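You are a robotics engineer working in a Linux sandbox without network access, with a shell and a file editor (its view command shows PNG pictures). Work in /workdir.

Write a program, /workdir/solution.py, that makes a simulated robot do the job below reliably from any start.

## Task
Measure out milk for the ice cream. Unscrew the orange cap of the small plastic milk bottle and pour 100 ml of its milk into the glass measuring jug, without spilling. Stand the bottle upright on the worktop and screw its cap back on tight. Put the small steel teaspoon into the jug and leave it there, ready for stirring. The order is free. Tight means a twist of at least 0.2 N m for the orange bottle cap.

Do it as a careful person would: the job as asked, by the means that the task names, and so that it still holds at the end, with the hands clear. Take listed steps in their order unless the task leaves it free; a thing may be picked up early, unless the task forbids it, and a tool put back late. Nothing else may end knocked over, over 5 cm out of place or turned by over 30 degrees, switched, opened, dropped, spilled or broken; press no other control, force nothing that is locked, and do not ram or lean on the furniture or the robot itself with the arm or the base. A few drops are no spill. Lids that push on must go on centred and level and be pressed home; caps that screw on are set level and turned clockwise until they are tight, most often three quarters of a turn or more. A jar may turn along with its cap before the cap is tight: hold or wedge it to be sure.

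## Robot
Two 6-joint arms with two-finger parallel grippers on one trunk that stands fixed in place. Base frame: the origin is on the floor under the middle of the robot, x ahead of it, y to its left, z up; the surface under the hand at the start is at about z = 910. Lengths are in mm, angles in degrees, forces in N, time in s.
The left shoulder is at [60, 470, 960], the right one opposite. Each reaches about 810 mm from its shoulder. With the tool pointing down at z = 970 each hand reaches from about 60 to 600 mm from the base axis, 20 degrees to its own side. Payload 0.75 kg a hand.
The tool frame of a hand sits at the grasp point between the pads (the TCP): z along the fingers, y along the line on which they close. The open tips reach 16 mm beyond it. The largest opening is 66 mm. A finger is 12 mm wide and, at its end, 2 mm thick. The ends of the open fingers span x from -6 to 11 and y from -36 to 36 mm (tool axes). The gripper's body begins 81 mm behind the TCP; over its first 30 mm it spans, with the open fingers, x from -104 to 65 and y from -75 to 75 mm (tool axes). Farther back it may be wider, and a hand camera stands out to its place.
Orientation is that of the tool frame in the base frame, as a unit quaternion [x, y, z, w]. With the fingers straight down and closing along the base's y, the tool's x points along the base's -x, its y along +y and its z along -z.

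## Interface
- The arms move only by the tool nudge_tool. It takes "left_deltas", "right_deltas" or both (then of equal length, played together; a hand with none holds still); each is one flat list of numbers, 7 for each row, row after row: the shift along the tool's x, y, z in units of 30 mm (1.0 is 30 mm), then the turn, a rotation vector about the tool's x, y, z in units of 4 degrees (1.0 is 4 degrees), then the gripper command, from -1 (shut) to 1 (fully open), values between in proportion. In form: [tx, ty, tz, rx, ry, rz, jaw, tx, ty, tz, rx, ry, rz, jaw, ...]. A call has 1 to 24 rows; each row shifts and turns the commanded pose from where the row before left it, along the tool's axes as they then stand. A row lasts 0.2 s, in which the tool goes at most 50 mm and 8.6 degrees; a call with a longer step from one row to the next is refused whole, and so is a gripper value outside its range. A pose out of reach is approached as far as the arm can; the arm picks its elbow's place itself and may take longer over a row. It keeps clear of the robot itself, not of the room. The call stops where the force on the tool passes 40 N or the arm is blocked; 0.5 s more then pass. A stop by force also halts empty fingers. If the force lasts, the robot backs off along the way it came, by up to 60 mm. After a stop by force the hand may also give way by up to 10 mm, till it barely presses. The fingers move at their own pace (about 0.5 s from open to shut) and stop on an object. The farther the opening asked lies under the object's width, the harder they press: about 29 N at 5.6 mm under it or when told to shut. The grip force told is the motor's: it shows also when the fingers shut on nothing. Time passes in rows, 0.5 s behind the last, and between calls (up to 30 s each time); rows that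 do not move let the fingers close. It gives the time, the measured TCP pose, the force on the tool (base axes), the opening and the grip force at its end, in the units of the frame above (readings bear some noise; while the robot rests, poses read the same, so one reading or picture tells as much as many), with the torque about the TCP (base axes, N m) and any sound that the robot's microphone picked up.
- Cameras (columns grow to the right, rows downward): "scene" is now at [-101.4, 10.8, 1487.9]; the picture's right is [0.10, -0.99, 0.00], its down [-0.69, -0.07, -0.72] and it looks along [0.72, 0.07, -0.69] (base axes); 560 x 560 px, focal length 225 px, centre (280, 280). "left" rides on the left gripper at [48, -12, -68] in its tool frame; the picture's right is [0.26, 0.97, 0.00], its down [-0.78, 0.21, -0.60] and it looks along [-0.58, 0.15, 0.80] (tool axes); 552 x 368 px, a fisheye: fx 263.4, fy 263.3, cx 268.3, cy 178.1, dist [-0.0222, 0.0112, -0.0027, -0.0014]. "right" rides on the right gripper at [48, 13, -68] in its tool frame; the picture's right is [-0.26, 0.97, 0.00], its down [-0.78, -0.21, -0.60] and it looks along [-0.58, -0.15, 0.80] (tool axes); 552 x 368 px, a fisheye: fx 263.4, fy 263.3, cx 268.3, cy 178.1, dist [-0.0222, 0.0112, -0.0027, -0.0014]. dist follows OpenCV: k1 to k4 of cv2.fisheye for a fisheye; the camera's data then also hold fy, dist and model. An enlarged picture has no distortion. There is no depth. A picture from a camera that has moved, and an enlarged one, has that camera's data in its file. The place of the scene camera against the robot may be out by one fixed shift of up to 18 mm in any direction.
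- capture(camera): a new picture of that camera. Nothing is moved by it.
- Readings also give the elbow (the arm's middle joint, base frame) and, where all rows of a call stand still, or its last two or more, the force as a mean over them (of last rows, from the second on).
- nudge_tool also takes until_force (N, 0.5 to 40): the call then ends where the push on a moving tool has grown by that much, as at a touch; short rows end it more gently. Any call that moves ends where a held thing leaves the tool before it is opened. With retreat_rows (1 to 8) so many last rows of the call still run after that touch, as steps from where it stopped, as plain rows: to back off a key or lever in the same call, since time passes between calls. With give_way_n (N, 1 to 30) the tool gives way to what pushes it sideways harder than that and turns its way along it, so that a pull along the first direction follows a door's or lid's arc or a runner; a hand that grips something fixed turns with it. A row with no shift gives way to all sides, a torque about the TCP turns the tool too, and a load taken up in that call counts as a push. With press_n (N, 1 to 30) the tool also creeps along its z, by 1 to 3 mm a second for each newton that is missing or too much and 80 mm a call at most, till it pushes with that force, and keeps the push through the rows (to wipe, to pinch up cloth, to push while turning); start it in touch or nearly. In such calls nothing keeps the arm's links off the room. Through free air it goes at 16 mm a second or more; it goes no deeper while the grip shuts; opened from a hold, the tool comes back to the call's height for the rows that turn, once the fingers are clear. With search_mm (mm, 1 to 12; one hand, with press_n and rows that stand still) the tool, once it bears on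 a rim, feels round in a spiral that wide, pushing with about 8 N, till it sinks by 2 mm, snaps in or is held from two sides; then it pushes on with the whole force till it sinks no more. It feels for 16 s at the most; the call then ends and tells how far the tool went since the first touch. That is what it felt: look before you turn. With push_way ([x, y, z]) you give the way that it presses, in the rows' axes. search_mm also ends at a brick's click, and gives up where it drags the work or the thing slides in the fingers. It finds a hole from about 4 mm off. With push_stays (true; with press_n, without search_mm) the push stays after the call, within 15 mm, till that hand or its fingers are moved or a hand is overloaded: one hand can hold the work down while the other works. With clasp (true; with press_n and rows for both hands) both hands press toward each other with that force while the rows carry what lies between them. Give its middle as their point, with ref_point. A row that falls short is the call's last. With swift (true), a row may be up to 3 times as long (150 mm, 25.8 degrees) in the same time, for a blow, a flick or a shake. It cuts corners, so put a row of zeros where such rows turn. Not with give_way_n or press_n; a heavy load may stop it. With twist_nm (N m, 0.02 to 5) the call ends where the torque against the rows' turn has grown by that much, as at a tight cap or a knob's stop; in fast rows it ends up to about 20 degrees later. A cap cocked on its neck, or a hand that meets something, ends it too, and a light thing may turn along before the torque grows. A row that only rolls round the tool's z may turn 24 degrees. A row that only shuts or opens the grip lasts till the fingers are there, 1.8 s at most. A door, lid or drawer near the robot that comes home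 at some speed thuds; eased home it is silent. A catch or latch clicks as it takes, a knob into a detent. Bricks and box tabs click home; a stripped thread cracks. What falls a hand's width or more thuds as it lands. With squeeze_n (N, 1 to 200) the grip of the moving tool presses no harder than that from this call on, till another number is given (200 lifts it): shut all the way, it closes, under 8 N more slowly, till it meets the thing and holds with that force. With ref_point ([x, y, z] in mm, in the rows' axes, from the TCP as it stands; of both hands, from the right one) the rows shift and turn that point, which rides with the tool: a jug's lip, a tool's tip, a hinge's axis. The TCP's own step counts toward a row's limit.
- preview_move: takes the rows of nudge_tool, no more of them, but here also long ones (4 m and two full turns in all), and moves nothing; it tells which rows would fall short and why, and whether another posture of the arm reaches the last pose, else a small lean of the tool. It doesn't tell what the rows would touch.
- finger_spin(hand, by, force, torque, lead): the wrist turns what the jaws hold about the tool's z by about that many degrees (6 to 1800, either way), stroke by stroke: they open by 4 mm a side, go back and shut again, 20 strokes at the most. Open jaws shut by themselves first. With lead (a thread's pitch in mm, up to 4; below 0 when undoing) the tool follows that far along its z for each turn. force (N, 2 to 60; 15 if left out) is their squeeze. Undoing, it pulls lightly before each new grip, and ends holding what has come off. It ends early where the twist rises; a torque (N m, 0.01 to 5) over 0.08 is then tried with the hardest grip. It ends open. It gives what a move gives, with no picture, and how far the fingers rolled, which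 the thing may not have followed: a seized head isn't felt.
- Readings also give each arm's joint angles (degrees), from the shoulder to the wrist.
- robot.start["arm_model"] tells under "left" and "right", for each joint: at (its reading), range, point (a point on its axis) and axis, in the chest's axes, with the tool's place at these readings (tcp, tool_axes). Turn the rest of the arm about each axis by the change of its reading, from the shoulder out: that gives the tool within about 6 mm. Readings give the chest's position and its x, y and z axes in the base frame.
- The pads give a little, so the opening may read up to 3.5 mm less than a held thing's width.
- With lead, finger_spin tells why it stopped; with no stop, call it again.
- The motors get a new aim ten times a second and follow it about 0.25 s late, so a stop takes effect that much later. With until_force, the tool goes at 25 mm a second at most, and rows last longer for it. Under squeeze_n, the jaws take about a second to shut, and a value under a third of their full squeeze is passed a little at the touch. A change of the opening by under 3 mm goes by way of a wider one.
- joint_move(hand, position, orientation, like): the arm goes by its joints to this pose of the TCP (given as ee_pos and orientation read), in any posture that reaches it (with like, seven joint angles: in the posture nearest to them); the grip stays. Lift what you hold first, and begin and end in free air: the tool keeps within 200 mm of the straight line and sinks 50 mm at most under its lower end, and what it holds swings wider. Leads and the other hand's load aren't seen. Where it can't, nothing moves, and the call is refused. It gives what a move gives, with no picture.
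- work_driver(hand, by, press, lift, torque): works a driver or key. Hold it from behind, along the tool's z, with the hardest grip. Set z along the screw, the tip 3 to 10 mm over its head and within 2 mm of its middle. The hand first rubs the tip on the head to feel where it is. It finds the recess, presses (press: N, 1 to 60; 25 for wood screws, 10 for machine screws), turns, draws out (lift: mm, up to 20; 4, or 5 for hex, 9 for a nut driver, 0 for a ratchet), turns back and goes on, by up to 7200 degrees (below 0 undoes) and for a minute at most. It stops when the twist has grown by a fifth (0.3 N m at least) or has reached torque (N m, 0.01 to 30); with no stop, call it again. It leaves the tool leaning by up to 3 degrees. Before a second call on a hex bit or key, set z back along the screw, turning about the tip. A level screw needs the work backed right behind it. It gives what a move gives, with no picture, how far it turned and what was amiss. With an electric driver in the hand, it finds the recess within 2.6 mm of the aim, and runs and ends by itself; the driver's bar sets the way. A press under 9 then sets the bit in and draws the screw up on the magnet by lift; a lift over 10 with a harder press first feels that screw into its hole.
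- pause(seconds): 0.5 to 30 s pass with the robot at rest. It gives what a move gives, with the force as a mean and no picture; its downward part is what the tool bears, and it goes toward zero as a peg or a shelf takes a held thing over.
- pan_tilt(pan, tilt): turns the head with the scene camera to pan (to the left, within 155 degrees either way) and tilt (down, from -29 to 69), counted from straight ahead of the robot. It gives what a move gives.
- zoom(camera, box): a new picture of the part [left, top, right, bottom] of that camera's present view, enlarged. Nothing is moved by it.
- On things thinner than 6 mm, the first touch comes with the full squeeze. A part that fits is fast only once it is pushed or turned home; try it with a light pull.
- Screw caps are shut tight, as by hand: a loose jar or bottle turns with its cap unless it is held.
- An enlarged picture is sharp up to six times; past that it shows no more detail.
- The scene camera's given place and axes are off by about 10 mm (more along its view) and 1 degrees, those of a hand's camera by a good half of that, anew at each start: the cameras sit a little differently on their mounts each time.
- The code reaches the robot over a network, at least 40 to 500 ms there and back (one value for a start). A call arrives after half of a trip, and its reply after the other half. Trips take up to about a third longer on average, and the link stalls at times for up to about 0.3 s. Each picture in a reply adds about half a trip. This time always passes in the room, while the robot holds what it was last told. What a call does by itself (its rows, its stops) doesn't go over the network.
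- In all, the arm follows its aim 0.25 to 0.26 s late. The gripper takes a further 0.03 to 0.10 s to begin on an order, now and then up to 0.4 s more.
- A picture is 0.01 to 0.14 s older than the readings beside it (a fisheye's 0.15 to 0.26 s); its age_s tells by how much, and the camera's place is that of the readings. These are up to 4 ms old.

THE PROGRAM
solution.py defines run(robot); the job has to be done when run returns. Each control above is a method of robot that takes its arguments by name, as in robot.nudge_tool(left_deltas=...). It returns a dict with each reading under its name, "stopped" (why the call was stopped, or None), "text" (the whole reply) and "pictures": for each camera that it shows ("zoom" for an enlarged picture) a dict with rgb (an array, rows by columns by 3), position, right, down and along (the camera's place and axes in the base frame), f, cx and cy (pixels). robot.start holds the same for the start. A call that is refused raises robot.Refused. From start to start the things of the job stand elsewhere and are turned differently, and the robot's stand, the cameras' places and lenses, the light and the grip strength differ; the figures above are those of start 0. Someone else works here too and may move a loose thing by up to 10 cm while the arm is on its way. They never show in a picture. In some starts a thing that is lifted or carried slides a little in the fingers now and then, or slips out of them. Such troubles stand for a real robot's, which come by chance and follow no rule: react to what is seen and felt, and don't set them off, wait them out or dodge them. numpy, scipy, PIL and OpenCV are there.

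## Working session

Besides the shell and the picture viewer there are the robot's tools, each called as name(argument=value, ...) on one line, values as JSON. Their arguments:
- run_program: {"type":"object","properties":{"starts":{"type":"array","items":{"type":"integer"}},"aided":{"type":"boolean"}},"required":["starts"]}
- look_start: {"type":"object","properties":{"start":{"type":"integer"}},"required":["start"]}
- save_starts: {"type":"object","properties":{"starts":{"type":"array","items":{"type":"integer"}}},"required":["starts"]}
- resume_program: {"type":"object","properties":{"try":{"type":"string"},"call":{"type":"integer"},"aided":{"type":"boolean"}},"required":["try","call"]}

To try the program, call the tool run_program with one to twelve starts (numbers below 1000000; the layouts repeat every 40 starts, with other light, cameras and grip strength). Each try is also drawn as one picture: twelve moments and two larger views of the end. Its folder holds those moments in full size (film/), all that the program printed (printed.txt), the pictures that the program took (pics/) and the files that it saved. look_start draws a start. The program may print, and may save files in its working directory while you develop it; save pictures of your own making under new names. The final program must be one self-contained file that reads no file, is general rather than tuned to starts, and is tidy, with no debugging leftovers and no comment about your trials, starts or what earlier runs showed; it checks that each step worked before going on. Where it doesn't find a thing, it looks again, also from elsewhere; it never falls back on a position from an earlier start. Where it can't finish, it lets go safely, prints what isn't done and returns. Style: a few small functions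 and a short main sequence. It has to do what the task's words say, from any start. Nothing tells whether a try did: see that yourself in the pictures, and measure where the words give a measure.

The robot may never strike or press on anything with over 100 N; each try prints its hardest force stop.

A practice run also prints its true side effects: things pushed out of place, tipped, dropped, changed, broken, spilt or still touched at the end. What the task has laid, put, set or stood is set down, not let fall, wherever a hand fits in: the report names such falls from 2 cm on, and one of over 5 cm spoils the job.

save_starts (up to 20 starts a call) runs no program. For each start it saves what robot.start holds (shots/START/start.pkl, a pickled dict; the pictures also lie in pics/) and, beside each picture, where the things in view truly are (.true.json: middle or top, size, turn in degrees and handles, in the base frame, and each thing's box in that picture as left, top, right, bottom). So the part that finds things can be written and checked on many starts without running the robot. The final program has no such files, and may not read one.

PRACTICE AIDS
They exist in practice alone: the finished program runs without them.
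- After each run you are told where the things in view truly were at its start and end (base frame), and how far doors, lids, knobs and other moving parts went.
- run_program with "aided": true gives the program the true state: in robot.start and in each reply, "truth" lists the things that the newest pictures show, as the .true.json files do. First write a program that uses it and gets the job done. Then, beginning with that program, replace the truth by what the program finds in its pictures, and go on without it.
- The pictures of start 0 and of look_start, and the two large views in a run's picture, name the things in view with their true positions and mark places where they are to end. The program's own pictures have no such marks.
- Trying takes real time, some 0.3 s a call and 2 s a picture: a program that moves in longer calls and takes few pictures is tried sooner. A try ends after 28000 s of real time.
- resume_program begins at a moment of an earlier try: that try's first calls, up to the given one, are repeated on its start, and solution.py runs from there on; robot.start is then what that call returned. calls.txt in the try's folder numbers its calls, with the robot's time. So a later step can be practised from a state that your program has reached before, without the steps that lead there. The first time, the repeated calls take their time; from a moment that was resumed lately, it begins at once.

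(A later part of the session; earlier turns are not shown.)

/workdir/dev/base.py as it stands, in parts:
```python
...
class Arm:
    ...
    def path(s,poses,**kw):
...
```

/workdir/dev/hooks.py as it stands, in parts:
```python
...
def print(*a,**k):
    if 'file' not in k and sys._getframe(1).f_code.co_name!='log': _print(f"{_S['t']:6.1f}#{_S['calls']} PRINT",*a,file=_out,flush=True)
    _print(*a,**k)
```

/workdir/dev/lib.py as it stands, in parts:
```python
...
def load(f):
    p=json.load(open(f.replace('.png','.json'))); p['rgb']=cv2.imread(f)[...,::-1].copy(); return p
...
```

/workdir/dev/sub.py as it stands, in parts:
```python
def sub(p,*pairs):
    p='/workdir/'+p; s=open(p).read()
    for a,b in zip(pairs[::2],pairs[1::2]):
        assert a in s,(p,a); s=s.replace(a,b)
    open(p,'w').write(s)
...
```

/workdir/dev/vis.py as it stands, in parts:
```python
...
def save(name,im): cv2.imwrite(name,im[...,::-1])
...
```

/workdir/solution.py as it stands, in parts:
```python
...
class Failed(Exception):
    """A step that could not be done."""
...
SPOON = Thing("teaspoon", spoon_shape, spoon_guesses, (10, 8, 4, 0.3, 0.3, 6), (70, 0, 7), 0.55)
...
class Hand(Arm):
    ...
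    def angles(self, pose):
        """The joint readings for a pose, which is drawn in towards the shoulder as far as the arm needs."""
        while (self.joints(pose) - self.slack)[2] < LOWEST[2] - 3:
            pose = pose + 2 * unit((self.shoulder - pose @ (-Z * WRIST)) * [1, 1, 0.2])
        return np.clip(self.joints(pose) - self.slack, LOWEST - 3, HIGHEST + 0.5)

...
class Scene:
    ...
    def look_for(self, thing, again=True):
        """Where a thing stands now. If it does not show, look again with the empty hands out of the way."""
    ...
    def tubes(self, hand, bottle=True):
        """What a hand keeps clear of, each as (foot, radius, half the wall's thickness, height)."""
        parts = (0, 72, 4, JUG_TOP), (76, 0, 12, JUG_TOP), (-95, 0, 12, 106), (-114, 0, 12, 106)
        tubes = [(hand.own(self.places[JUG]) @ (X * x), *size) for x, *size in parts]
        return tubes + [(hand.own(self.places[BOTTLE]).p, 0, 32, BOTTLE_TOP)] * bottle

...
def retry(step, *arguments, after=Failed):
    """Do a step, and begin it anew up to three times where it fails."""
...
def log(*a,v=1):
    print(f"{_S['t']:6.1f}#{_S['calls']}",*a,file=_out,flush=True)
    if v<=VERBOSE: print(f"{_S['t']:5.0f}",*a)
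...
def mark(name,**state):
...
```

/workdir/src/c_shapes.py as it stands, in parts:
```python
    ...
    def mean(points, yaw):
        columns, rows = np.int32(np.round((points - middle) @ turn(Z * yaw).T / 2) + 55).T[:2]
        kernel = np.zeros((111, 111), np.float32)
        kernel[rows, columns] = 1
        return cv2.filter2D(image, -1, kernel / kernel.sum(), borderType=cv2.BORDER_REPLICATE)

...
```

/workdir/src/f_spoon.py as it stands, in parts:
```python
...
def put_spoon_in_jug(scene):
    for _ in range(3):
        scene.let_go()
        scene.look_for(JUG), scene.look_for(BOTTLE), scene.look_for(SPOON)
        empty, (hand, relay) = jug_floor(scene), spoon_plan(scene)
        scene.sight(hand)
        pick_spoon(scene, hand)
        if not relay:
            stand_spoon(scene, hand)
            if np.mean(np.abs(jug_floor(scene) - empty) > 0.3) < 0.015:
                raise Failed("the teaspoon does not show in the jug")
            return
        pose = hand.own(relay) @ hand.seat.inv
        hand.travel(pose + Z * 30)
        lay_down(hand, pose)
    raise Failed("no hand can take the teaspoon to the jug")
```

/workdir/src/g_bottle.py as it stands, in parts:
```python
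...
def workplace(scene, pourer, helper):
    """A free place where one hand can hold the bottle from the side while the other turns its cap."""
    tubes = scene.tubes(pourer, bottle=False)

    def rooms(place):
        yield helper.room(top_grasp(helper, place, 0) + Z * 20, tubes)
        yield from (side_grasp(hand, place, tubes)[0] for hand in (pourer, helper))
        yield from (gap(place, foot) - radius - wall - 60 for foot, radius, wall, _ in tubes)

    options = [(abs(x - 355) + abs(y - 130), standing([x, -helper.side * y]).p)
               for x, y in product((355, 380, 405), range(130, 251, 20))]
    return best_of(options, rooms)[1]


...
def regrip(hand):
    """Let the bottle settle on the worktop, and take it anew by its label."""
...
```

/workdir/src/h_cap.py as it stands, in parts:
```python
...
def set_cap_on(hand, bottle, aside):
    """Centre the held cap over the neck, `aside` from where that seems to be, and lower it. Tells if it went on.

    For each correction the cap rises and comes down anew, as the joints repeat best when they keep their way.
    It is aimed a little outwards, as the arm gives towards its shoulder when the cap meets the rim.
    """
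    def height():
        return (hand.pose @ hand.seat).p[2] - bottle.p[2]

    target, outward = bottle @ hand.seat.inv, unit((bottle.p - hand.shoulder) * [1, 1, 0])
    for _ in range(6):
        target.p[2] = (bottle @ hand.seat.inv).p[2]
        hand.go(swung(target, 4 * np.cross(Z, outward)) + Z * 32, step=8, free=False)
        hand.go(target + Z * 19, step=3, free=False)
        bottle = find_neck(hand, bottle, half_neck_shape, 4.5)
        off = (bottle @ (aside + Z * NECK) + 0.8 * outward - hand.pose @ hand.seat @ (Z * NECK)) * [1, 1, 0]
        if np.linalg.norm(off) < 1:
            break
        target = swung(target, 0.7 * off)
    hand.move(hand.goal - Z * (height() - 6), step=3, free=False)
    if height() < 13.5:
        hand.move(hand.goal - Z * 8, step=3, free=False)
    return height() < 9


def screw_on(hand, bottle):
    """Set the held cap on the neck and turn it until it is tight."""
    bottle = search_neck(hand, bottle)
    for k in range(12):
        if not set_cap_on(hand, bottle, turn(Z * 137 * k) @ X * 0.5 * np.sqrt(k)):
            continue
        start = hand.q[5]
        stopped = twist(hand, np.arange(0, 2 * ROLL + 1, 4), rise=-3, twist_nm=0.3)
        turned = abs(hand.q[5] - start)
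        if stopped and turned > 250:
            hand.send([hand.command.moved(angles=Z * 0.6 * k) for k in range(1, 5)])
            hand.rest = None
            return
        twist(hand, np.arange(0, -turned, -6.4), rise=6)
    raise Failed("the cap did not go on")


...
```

```bash
cd /workdir; cat > dev/pool.py <<'E'
import sys,glob,pickle,numpy as np
from PIL import Image,ImageDraw
np.set_printoptions(precision=2,suppress=True,linewidth=200)
im=Image.new('RGB',(1400,700),'white'); D=ImageDraw.Draw(im); P=[]
for d in sorted(sum((glob.glob(a) for a in sys.argv[1:]),[])):
    try: R=pickle.load(open(d+'/rows.pkl','rb'))
    except: continue
    b=np.mean([r['true']-r['est'] for r in R],0); u=R[0]['rad'][:2]; M=np.array([u,[-u[1],u[0]]])
    if '064' in d or '065' in d: print(d[5:],R[0]['hand'][0],''.join('FT'[int(r['ok'])] for r in R),'bias',M@b[:2],'z',np.round([r['est'][2] for r in R])[[0,3,-1]],'looks %.1f'%np.mean([r['n'] for r in R]),'q2 %.0f'%R[0]['q'][2])
    for r in R:
        if 15.5<r['est'][2]<23.5: P.append((r['hand']=='right',*(M@r['est'][:2]),r['ok'],r['q'][2]))
P=np.array(P,float)
for s in (0,1):
    cx,cy=350+700*s,350; D.text((cx-340,10),('left','right')[s]+' x=outward',fill='black')
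    for k in (1,2,3): D.ellipse([cx-100*k,cy-100*k,cx+100*k,cy+100*k],outline='gray')
    Q=P[P[:,0]==s]
    for _,x,y,ok,q in Q: D.ellipse([cx+100*x-5,cy-100*y-5,cx+100*x+5,cy-100*y+5],fill='green' if ok else 'red')
    print('success mean',Q[Q[:,3]>0,1:3].mean(0),'sd',Q[Q[:,3]>0,1:3].std(0))
    for y in (1,.5,0,-.5,-1):
        print(y,[ '%.2f'%np.average(Q[:,3],weights=np.exp(-((Q[:,1]-x)**2+(Q[:,2]-y)**2)/(2*.4**2))) for x in (-.5,0,.5,1,1.5,2)])
im.save('/tmp/r.png')
E
python3 dev/pool.py 'runs/062*' 'runs/064*'
```

```text
064_start1003 r TTTTTTFFFFTFFTFT bias [0.05 0.47] z [22. 22. 21.] looks 2.6 q2 52
064_start10034 l TTTTFTFTTFTTFFTTT bias [-0.5   0.17] z [18. 18. 19.] looks 2.6 q2 48
064_start11041 l TTTTFFFTFFTTFFFTT bias [-0.17  0.48] z [17. 19. 19.] looks 1.9 q2 53
064_start160 r TTTTTFTFFFTFFT bias [-0.69  0.65] z [20. 18. 16.] looks 2.4 q2 38
064_start179 r TTTTFTFFTFFFTFFTTT bias [0.25 0.11] z [19. 21. 21.] looks 2.4 q2 46
064_start201 l TTTTTTTFTT bias [-0.57 -0.04] z [19. 18. 19.] looks 2.1 q2 51
064_start3012 r FTTTTTFFFFFFFFFFT bias [-0.07 -0.15] z [23. 22. 21.] looks 4.6 q2 36
064_start4015 l TTTTTFFFFTTTFTTTT bias [-0.58  0.25] z [20. 20. 20.] looks 3.0 q2 44
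064_start5021 r TFTTFTTFFFFFFFTTT bias [-0.15 -0.22] z [20. 20. 21.] looks 3.1 q2 49
064_start8027 l TTFTTFTTFTFTTFFTTF bias [ 0.04 -0.39] z [19. 19. 19.] looks 2.4 q2 46
064_start9030 l FFTTTTFTFFFFFFTTT bias [0.06 0.11] z [19. 19. 19.] looks 2.8 q2 44
success mean [ 0.7  -0.21] sd [0.59 0.51]
1 ['0.39', '0.47', '0.45', '0.45', '0.32', '0.11']
0.5 ['0.64', '0.82', '0.84', '0.79', '0.67', '0.44']
0 ['0.78', '0.90', '0.86', '0.82', '0.81', '0.74']
-0.5 ['0.66', '0.83', '0.82', '0.82', '0.83', '0.77']
-1 ['0.42', '0.65', '0.72', '0.74', '0.68', '0.47']
success mean [ 0.61 -0.08] sd [0.82 0.53]
1 ['0.21', '0.34', '0.31', '0.28', '0.30', '0.26']
0.5 ['0.42', '0.64', '0.76', '0.73', '0.57', '0.40']
0 ['0.64', '0.79', '0.91', '0.89', '0.71', '0.50']
-0.5 ['0.66', '0.78', '0.83', '0.81', '0.68', '0.45']
-1 ['0.49', '0.56', '0.43', '0.50', '0.51', '0.35']
```

View /tmp/r.png

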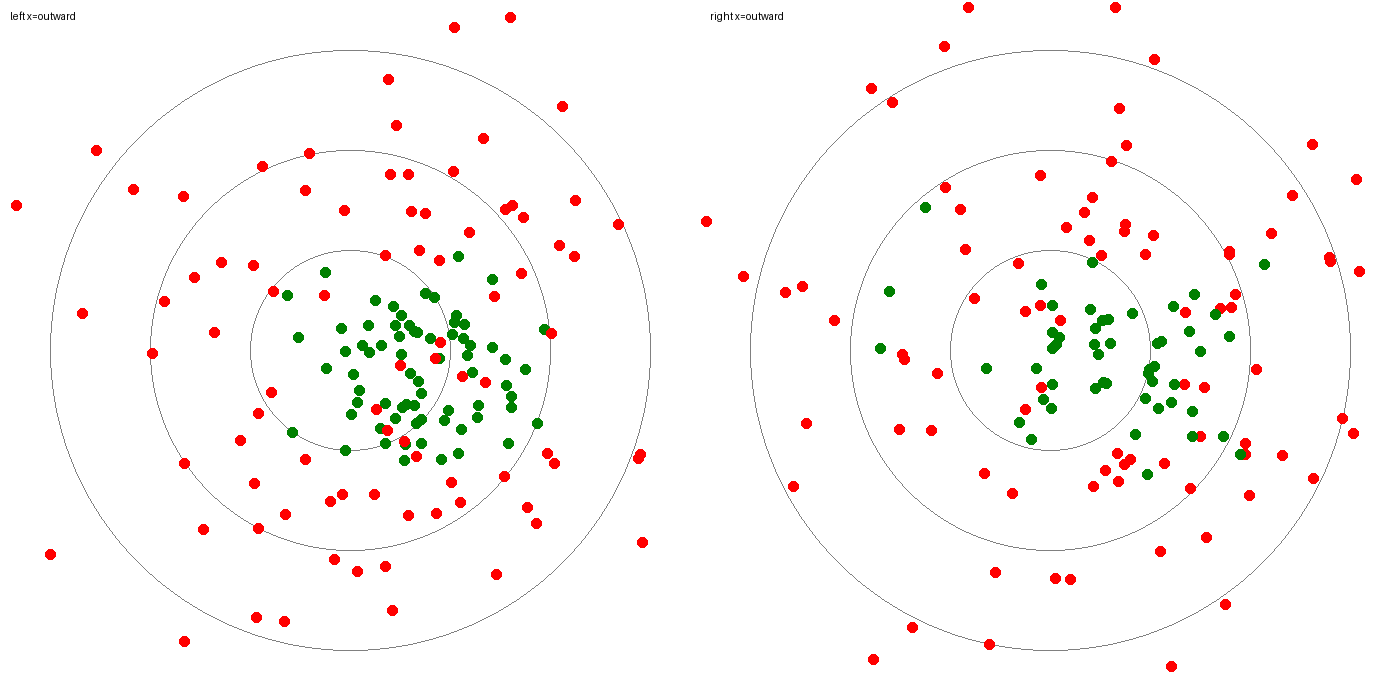

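```bash
cd /workdir; python3 - <<'E'
import sys; sys.path.insert(0,'dev')
from sub import *
sub('src/h_cap.py','0.8 * outward','0.7 * outward','X * 0.5 * np.sqrt(k)','X * 0.35 * np.sqrt(k)',
'twist(hand, np.arange(0, -turned, -6.4), rise=6)','twist(hand, np.linspace(0, -turned - 12, 50), rise=6)',
'''"""Set the held cap on the neck and turn it until it is tight."""''',
'''"""Set the held cap on the neck and turn it until it is tight. If it binds or spins, undo it and set it anew."""''')
sub('src/g_bottle.py','''    tubes = scene.tubes(pourer, bottle=False)

    def rooms(place):
''','''    tubes = scene.tubes(pourer, bottle=False)
    if SPOON in scene.places:
        tubes += [(scene.places[SPOON] @ (X * x), 0, 10, 0) for x in (20, 70, 120)]

    def rooms(place):
''')
sub('src/f_spoon.py','''                raise Failed("the teaspoon does not show in the jug")
''','''                raise Failed("the teaspoon does not show in the jug")
            del scene.places[SPOON]
''')
E
cat > dev/x2.py <<'E'
_tw=twist; _N=[0]
def twist(h,angles,**k):
    if 'twist_nm' in k:
        _N[0]+=1; n=_N[0]
        if n<=4:
            _tw(h,angles[:(2,25,99,4)[n-1]],**dict(k,rise=-3*(2,25,80,4)[n-1]/80)); log('forced fail',n,h.q[5].round(),v=0); return None
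    return _tw(h,angles,**k)
def pour_milk(scene,h,grasp):
    retry(lift_bottle,h); retry(bring_bottle,h,grasp); regrip(h); mark('m2',scene=scene,grasp=grasp)
def place_spoon(scene,to_do): scene.look_for(SPOON)
CAPV=1
E
dev/b.sh 0 dev/x2.py; grep -n "places\[SPOON\]\|places.get" solution.py
```

```text
746:        pose = self.head.locate(thing, self.places.get(thing))
825:    spoon, jug, tubes, grasps, merits = scene.places[SPOON], scene.places[JUG], scene.tubes, {}, {}
856:    spoon = hand.own(scene.places[SPOON])
922:            del scene.places[SPOON]
952:        tubes += [(scene.places[SPOON] @ (X * x), 0, 10, 0) for x in (20, 70, 120)]
```

run_program(starts=[11041,201,1003,160,7026,9030,3012,179], aided=true)

```text
start 11041: the program ran to its end; ended at 376 s after 217 calls; force stops 2, the hardest at 40 N; side effects: none; picture: runs/065_start11041/film.png
truly, at the start (base frame, mm): small milk bottle middle [538.0, -357.0, 1000.0], turned 29.0 degrees; glass measuring jug middle [589.0, -43.0, 968.0], turned -93.0 degrees; teaspoon middle [406.0, 71.0, 917.0], turned 154.0 degrees; orange bottle cap middle [538.0, -357.0, 1085.0], turned 29.0 degrees; steel pot middle [661.0, 416.0, 1000.0], turned -64.0 degrees; black pot trivet middle [620.0, 500.0, 919.0], turned -90.0 degrees; top left drawer unit drawer middle [472.0, 572.0, 779.0], slid to 0.0 (shut 0.0, open 475.0); short wooden spoon middle [610.0, 662.0, 918.0], turned 0.0 degrees
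truly, at the end (base frame, mm): small milk bottle middle [379.0, 183.0, 1000.0], turned 85.0 degrees; glass measuring jug middle [589.0, -43.0, 968.0], turned -93.0 degrees; quartz worktop top [630.0, -90.0, 910.0], turned -90.0 degrees; teaspoon middle [406.0, 71.0, 917.0], turned 154.0 degrees; orange bottle cap middle [379.0, 183.0, 1085.0], turned 134.0 degrees; steel pot middle [661.0, 416.0, 1000.0], turned -64.0 degrees; black pot trivet middle [620.0, 500.0, 919.0], turned -90.0 degrees; top left drawer unit drawer middle [472.0, 572.0, 779.0], slid to 0.0 (shut 0.0, open 475.0)
truly, parts that move: top left drawer unit drawer slides from 0 (shut) to 475 (open) mm: 0 at the start, 0 to 0 on the way, 0 at the end; kitchen scale tare button slides from 0 (shut) to 2 (open) mm: -0 at the start, -0 to -0 on the way, -0 at the end
   63 STOPPED stopped in row 4 (right hand): the force on the tool passed its limit at 40 N (the readings are from after the
   65 STOPPED stopped in row 3 (right hand): the force on the tool passed its limit at 40 N (the readings are from after the
The jug holds 0 ml.
  196 forced fail 1 158.0
  227 forced fail 2 66.0
  270 forced fail 3 -110.0
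  296 forced fail 4 150.0
  349 tight [0.47, 0.35, 0.52]
Not done: put the teaspoon into the jug.

start 201: the program ran to its end; ended at 397 s after 254 calls; force stops 1, the hardest at 40 N; side effects: none; picture: runs/065_start201/film.png
truly, at the start (base frame, mm): small milk bottle middle [538.0, -357.0, 1000.0], turned 29.0 degrees; glass measuring jug middle [589.0, -43.0, 968.0], turned -93.0 degrees; quartz worktop top [630.0, -90.0, 910.0], turned -90.0 degrees; teaspoon middle [406.0, 71.0, 917.0], turned 154.0 degrees; orange bottle cap middle [538.0, -357.0, 1085.0], turned 29.0 degrees; steel pot middle [661.0, 416.0, 1000.0], turned -64.0 degrees; top left drawer unit drawer middle [472.0, 572.0, 779.0], slid to 0.0 (shut 0.0, open 475.0); short wooden spoon middle [610.0, 662.0, 918.0], turned 0.0 degrees
truly, at the end (base frame, mm): small milk bottle middle [347.0, 156.0, 1000.0], turned 91.0 degrees; glass measuring jug middle [589.0, -43.0, 968.0], turned -93.0 degrees; teaspoon middle [406.0, 71.0, 917.0], turned 154.0 degrees; orange bottle cap middle [347.0, 156.0, 1085.0], turned 141.0 degrees; steel pot middle [661.0, 416.0, 1000.0], turned -64.0 degrees; black pot trivet middle [620.0, 500.0, 919.0], turned -90.0 degrees; top left drawer unit drawer middle [472.0, 572.0, 779.0], slid to 0.0 (shut 0.0, open 475.0)
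truly, parts that move: top left drawer unit drawer slides from 0 (shut) to 475 (open) mm: 0 at the start, 0 to 0 on the way, 0 at the end
   63 STOPPED stopped in row 4 (right hand): the force on the tool passed its limit at 40 N (the readings are from after the
The jug holds 0 ml.
  188 forced fail 1 158.0
  218 forced fail 2 66.0
  258 forced fail 3 -109.0
  283 forced fail 4 149.0
  372 tight [0.22, 0.34, 0.36]
Not done: put the teaspoon into the jug.

start 1003: the program ran to its end; ended at 420 s after 281 calls; force stops 0; side effects: none; picture: runs/065_start1003/film.png
truly, at the start (base frame, mm): small milk bottle middle [426.0, -93.0, 1000.0], turned 88.0 degrees; glass measuring jug middle [595.0, 115.0, 968.0], turned 47.0 degrees; quartz worktop top [630.0, 10.0, 910.0], turned -90.0 degrees; teaspoon middle [371.0, 29.0, 917.0], turned 24.0 degrees; steel pot middle [661.0, 516.0, 1000.0], turned -64.0 degrees; orange bottle cap middle [426.0, -93.0, 1085.0], turned 88.0 degrees; black pot trivet middle [620.0, 600.0, 919.0], turned -90.0 degrees
truly, at the end (base frame, mm): small milk bottle middle [332.0, -121.0, 1000.0], turned 125.0 degrees; glass measuring jug middle [595.0, 115.0, 968.0], turned 47.0 degrees; quartz worktop top [630.0, 10.0, 910.0], turned -90.0 degrees; teaspoon middle [371.0, 29.0, 917.0], turned 24.0 degrees; orange bottle cap middle [332.0, -121.0, 1085.0], turned -179.0 degrees; steel pot middle [661.0, 516.0, 1000.0], turned -64.0 degrees; black pot trivet middle [620.0, 600.0, 919.0], turned -90.0 degrees; top right drawer unit drawer middle [472.0, -656.0, 779.0], slid to 0.0 (shut 0.0, open 475.0)
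truly, parts that move: top right drawer unit drawer slides from 0 (shut) to 475 (open) mm: 0 at the start, 0 to 0 on the way, 0 at the end
The jug holds 0 ml.
  200 forced fail 1 -156.0
  233 forced fail 2 -64.0
  302 forced fail 3 112.0
  356 forced fail 4 -150.0
  398 tight [-0.21, 0.23, 0.34]
Not done: put the teaspoon into the jug.

start 160: the program ran to its end; ended at 509 s after 322 calls; force stops 0; side effects: none; picture: runs/065_start160/film.png
truly, at the start (base frame, mm): small milk bottle middle [647.0, -234.0, 1000.0], turned -5.0 degrees; glass measuring jug middle [625.0, 109.0, 968.0], turned -84.0 degrees; quartz worktop top [630.0, -40.0, 910.0], turned -90.0 degrees; teaspoon middle [464.0, 175.0, 917.0], turned -118.0 degrees; steel pot middle [661.0, 466.0, 1000.0], turned -64.0 degrees; orange bottle cap middle [647.0, -234.0, 1085.0], turned -5.0 degrees; top left drawer unit drawer middle [472.0, 622.0, 779.0], slid to 0.0 (shut 0.0, open 475.0)
truly, at the end (base frame, mm): small milk bottle middle [375.0, -124.0, 1000.0], turned 39.0 degrees; glass measuring jug middle [625.0, 109.0, 968.0], turned -84.0 degrees; quartz worktop top [630.0, -40.0, 910.0], turned -90.0 degrees; teaspoon middle [464.0, 175.0, 917.0], turned -118.0 degrees; orange bottle cap middle [375.0, -124.0, 1085.0], turned 85.0 degrees; steel pot middle [661.0, 466.0, 1000.0], turned -64.0 degrees; black pot trivet middle [620.0, 550.0, 919.0], turned -90.0 degrees
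truly, parts that move: top left drawer unit drawer slides from 0 (shut) to 475 (open) mm: 0 at the start, 0 to 0 on the way, 0 at the end
The jug holds 0 ml.
  246 forced fail 1 -155.0
  314 forced fail 2 -64.0
Trying again, as the cap did not go on.
  412 forced fail 3 111.0
  441 forced fail 4 -148.0
  486 tight [-0.17, 0.0, 0.25]
Not done: put the teaspoon into the jug.

start 7026: the program ran to its end; ended at 153 s after 103 calls; force stops 0; side effects: none; picture: runs/065_start7026/film.png
truly, at the start (base frame, mm): small milk bottle middle [414.0, -201.0, 1000.0], turned -76.0 degrees; glass measuring jug middle [580.0, -64.0, 968.0], turned 11.0 degrees; quartz worktop top [630.0, -40.0, 910.0], turned -90.0 degrees; teaspoon middle [377.0, 169.0, 917.0], turned -104.0 degrees; orange bottle cap middle [414.0, -201.0, 1085.0], turned -76.0 degrees; steel pot middle [661.0, 466.0, 1000.0], turned -64.0 degrees; black pot trivet middle [620.0, 550.0, 919.0], turned -90.0 degrees; top left drawer unit drawer middle [472.0, 622.0, 779.0], slid to 0.0 (shut 0.0, open 475.0)
truly, at the end (base frame, mm): small milk bottle middle [362.0, 216.0, 1004.0], turned 2.0 degrees; glass measuring jug middle [580.0, -64.0, 968.0], turned 11.0 degrees; quartz worktop top [630.0, -40.0, 910.0], turned -90.0 degrees; teaspoon middle [377.0, 169.0, 917.0], turned -104.0 degrees; orange bottle cap middle [357.0, 232.0, 1086.0], turned 2.0 degrees; steel pot middle [661.0, 466.0, 1000.0], turned -64.0 degrees; black pot trivet middle [620.0, 550.0, 919.0], turned -90.0 degrees; top left drawer unit drawer middle [472.0, 622.0, 779.0], slid to 0.0 (shut 0.0, open 475.0); short whisk middle [720.0, 328.0, 937.0], turned 2.0 degrees
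truly, parts that move: top left drawer unit drawer slides from 0 (shut) to 475 (open) mm: 0 at the start, 0 to 0 on the way, 0 at the end
Trying again, as the right hand has no room to grip the bottle.
Trying again, as the bottle was not where it had been.
Trying again, as the bottle was not where it had been.
Giving up, as the bottle was not where it had been.
Not done: put the teaspoon into the jug; pour the milk; screw the cap back on.

start 9030: the program ran to its end; ended at 388 s after 227 calls; force stops 0; side effects: none; picture: runs/065_start9030/film.png
truly, at the start (base frame, mm): small milk bottle middle [608.0, -240.0, 1000.0], turned 154.0 degrees; glass measuring jug middle [626.0, -13.0, 968.0], turned -97.0 degrees; quartz worktop top [630.0, -140.0, 910.0], turned -90.0 degrees; teaspoon middle [448.0, 68.0, 917.0], turned -100.0 degrees; kitchen scale tare button middle [524.0, 680.0, 929.0], slid to -0.0 (shut 0.0, open 2.0); steel pot middle [661.0, 366.0, 1000.0], turned -64.0 degrees; orange bottle cap middle [608.0, -240.0, 1085.0], turned 154.0 degrees; top left drawer unit drawer middle [472.0, 522.0, 779.0], slid to 0.0 (shut 0.0, open 475.0); short wooden spoon middle [610.0, 612.0, 918.0], turned 0.0 degrees
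truly, at the end (base frame, mm): small milk bottle middle [336.0, 101.0, 1000.0], turned -173.0 degrees; glass measuring jug middle [626.0, -13.0, 968.0], turned -97.0 degrees; quartz worktop top [630.0, -140.0, 910.0], turned -90.0 degrees; teaspoon middle [448.0, 68.0, 917.0], turned -100.0 degrees; orange bottle cap middle [336.0, 101.0, 1085.0], turned -113.0 degrees; steel pot middle [661.0, 366.0, 1000.0], turned -64.0 degrees; black pot trivet middle [620.0, 450.0, 919.0], turned -90.0 degrees; top left drawer unit drawer middle [472.0, 522.0, 779.0], slid to 0.0 (shut 0.0, open 475.0); short wooden spoon middle [610.0, 612.0, 918.0], turned 0.0 degrees
truly, parts that move: kitchen scale tare button slides from 0 (shut) to 2 (open) mm: -0 at the start, -0 to -0 on the way, -0 at the end; top left drawer unit drawer slides from 0 (shut) to 475 (open) mm: 0 at the start, 0 to 0 on the way, 0 at the end
The jug holds 0 ml.
  189 forced fail 1 155.0
  220 forced fail 2 64.0
  262 forced fail 3 -111.0
  302 forced fail 4 147.0
  363 tight [0.07, -0.02, 0.02]
Not done: put the teaspoon into the jug.

start 3012: the program ran to its end; ended at 662 s after 444 calls; force stops 0; side effects: none; picture: runs/065_start3012/film.png
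truly, at the start (base frame, mm): small milk bottle middle [478.0, -71.0, 1000.0], turned -77.0 degrees; glass measuring jug middle [618.0, 130.0, 968.0], turned -67.0 degrees; quartz worktop top [630.0, 60.0, 910.0], turned -90.0 degrees; teaspoon middle [409.0, 276.0, 917.0], turned -43.0 degrees; steel pot middle [661.0, 566.0, 1000.0], turned -64.0 degrees; black pot trivet middle [620.0, 650.0, 919.0], turned -90.0 degrees; top right drawer unit drawer middle [472.0, -606.0, 779.0], slid to 0.0 (shut 0.0, open 475.0); orange bottle cap middle [478.0, -71.0, 1085.0], turned -77.0 degrees
truly, at the end (base frame, mm): small milk bottle middle [373.0, -104.0, 1000.0], turned -60.0 degrees; glass measuring jug middle [618.0, 130.0, 968.0], turned -67.0 degrees; quartz worktop top [630.0, 60.0, 910.0], turned -90.0 degrees; teaspoon middle [409.0, 276.0, 917.0], turned -43.0 degrees; orange bottle cap middle [373.0, -104.0, 1085.0], turned -20.0 degrees; steel pot middle [661.0, 566.0, 1000.0], turned -64.0 degrees; top right drawer unit drawer middle [472.0, -606.0, 779.0], slid to 0.0 (shut 0.0, open 475.0)
truly, parts that move: top right drawer unit drawer slides from 0 (shut) to 475 (open) mm: 0 at the start, 0 to 0 on the way, 0 at the end
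The jug holds 0 ml.
  223 forced fail 1 -158.0
  264 forced fail 2 -66.0
  520 forced fail 3 113.0
  552 forced fail 4 -151.0
Trying again, as the cap did not go on.
Trying again, as the bottle's neck was not seen.
  638 tight [-0.09, 0.26, 0.65]
Not done: put the teaspoon into the jug.

start 179: the program ran to its end; ended at 362 s after 215 calls; force stops 0; side effects: none; picture: runs/065_start179/film.png
truly, at the start (base frame, mm): small milk bottle middle [413.0, -32.0, 1000.0], turned -83.0 degrees; glass measuring jug middle [590.0, 223.0, 968.0], turned -97.0 degrees; quartz worktop top [630.0, 60.0, 910.0], turned -90.0 degrees; teaspoon middle [408.0, 136.0, 917.0], turned 69.0 degrees; steel pot middle [661.0, 566.0, 1000.0], turned -64.0 degrees; black pot trivet middle [620.0, 650.0, 919.0], turned -90.0 degrees; top right drawer unit drawer middle [472.0, -606.0, 779.0], slid to 0.0 (shut 0.0, open 475.0)
truly, at the end (base frame, mm): small milk bottle middle [352.0, -131.0, 1000.0], turned -67.0 degrees; glass measuring jug middle [590.0, 223.0, 968.0], turned -97.0 degrees; quartz worktop top [630.0, 60.0, 910.0], turned -90.0 degrees; teaspoon middle [408.0, 136.0, 917.0], turned 69.0 degrees; orange bottle cap middle [352.0, -131.0, 1085.0], turned -18.0 degrees; steel pot middle [661.0, 566.0, 1000.0], turned -64.0 degrees; top right drawer unit drawer middle [472.0, -606.0, 779.0], slid to 0.0 (shut 0.0, open 475.0); black pot trivet middle [620.0, 650.0, 919.0], turned -90.0 degrees
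truly, parts that move: top right drawer unit drawer slides from 0 (shut) to 475 (open) mm: 0 at the start, 0 to 0 on the way, 0 at the end
The jug holds 0 ml.
  191 forced fail 1 -160.0
  217 forced fail 2 -68.0
  257 forced fail 3 108.0
  297 forced fail 4 -151.0
  340 tight [-0.01, 0.03, 0.27]
Not done: put the teaspoon into the jug.
```

```bash
cd /workdir; ls; ls runs | tail -8; wc -l src/*; cat dev/b.sh
```

```text
__pycache__
dev
pics
runs
shots
solution.py
src
start0
tab.py
065_start1003
065_start11041
065_start160
065_start179
065_start201
065_start3012
065_start7026
065_start9030
   95 src/a_base.py
  111 src/b_view.py
  225 src/c_shapes.py
  272 src/d_hand.py
   89 src/e_scene.py
  137 src/f_spoon.py
  134 src/g_bottle.py
  138 src/h_cap.py
   91 src/i_pour.py
   35 src/z_run.py
 1327 total
#!/bin/bash
# b.sh [verbose] [test.py] [state.pkl]   (no args: final build)
cd /workdir
cat src/*.py > solution.py
if [ -n "$1" ]; then echo "VERBOSE=$1" >> solution.py; cat dev/hooks.py >> solution.py; fi
if [ -n "$3" ]; then echo "import base64; STATE=pickle.loads(base64.b64decode('$(base64 -w0 $3)'))" >> solution.py; fi
if [ -n "$2" ]; then cat $2 >> solution.py; fi
python3 -m py_compile solution.py
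```

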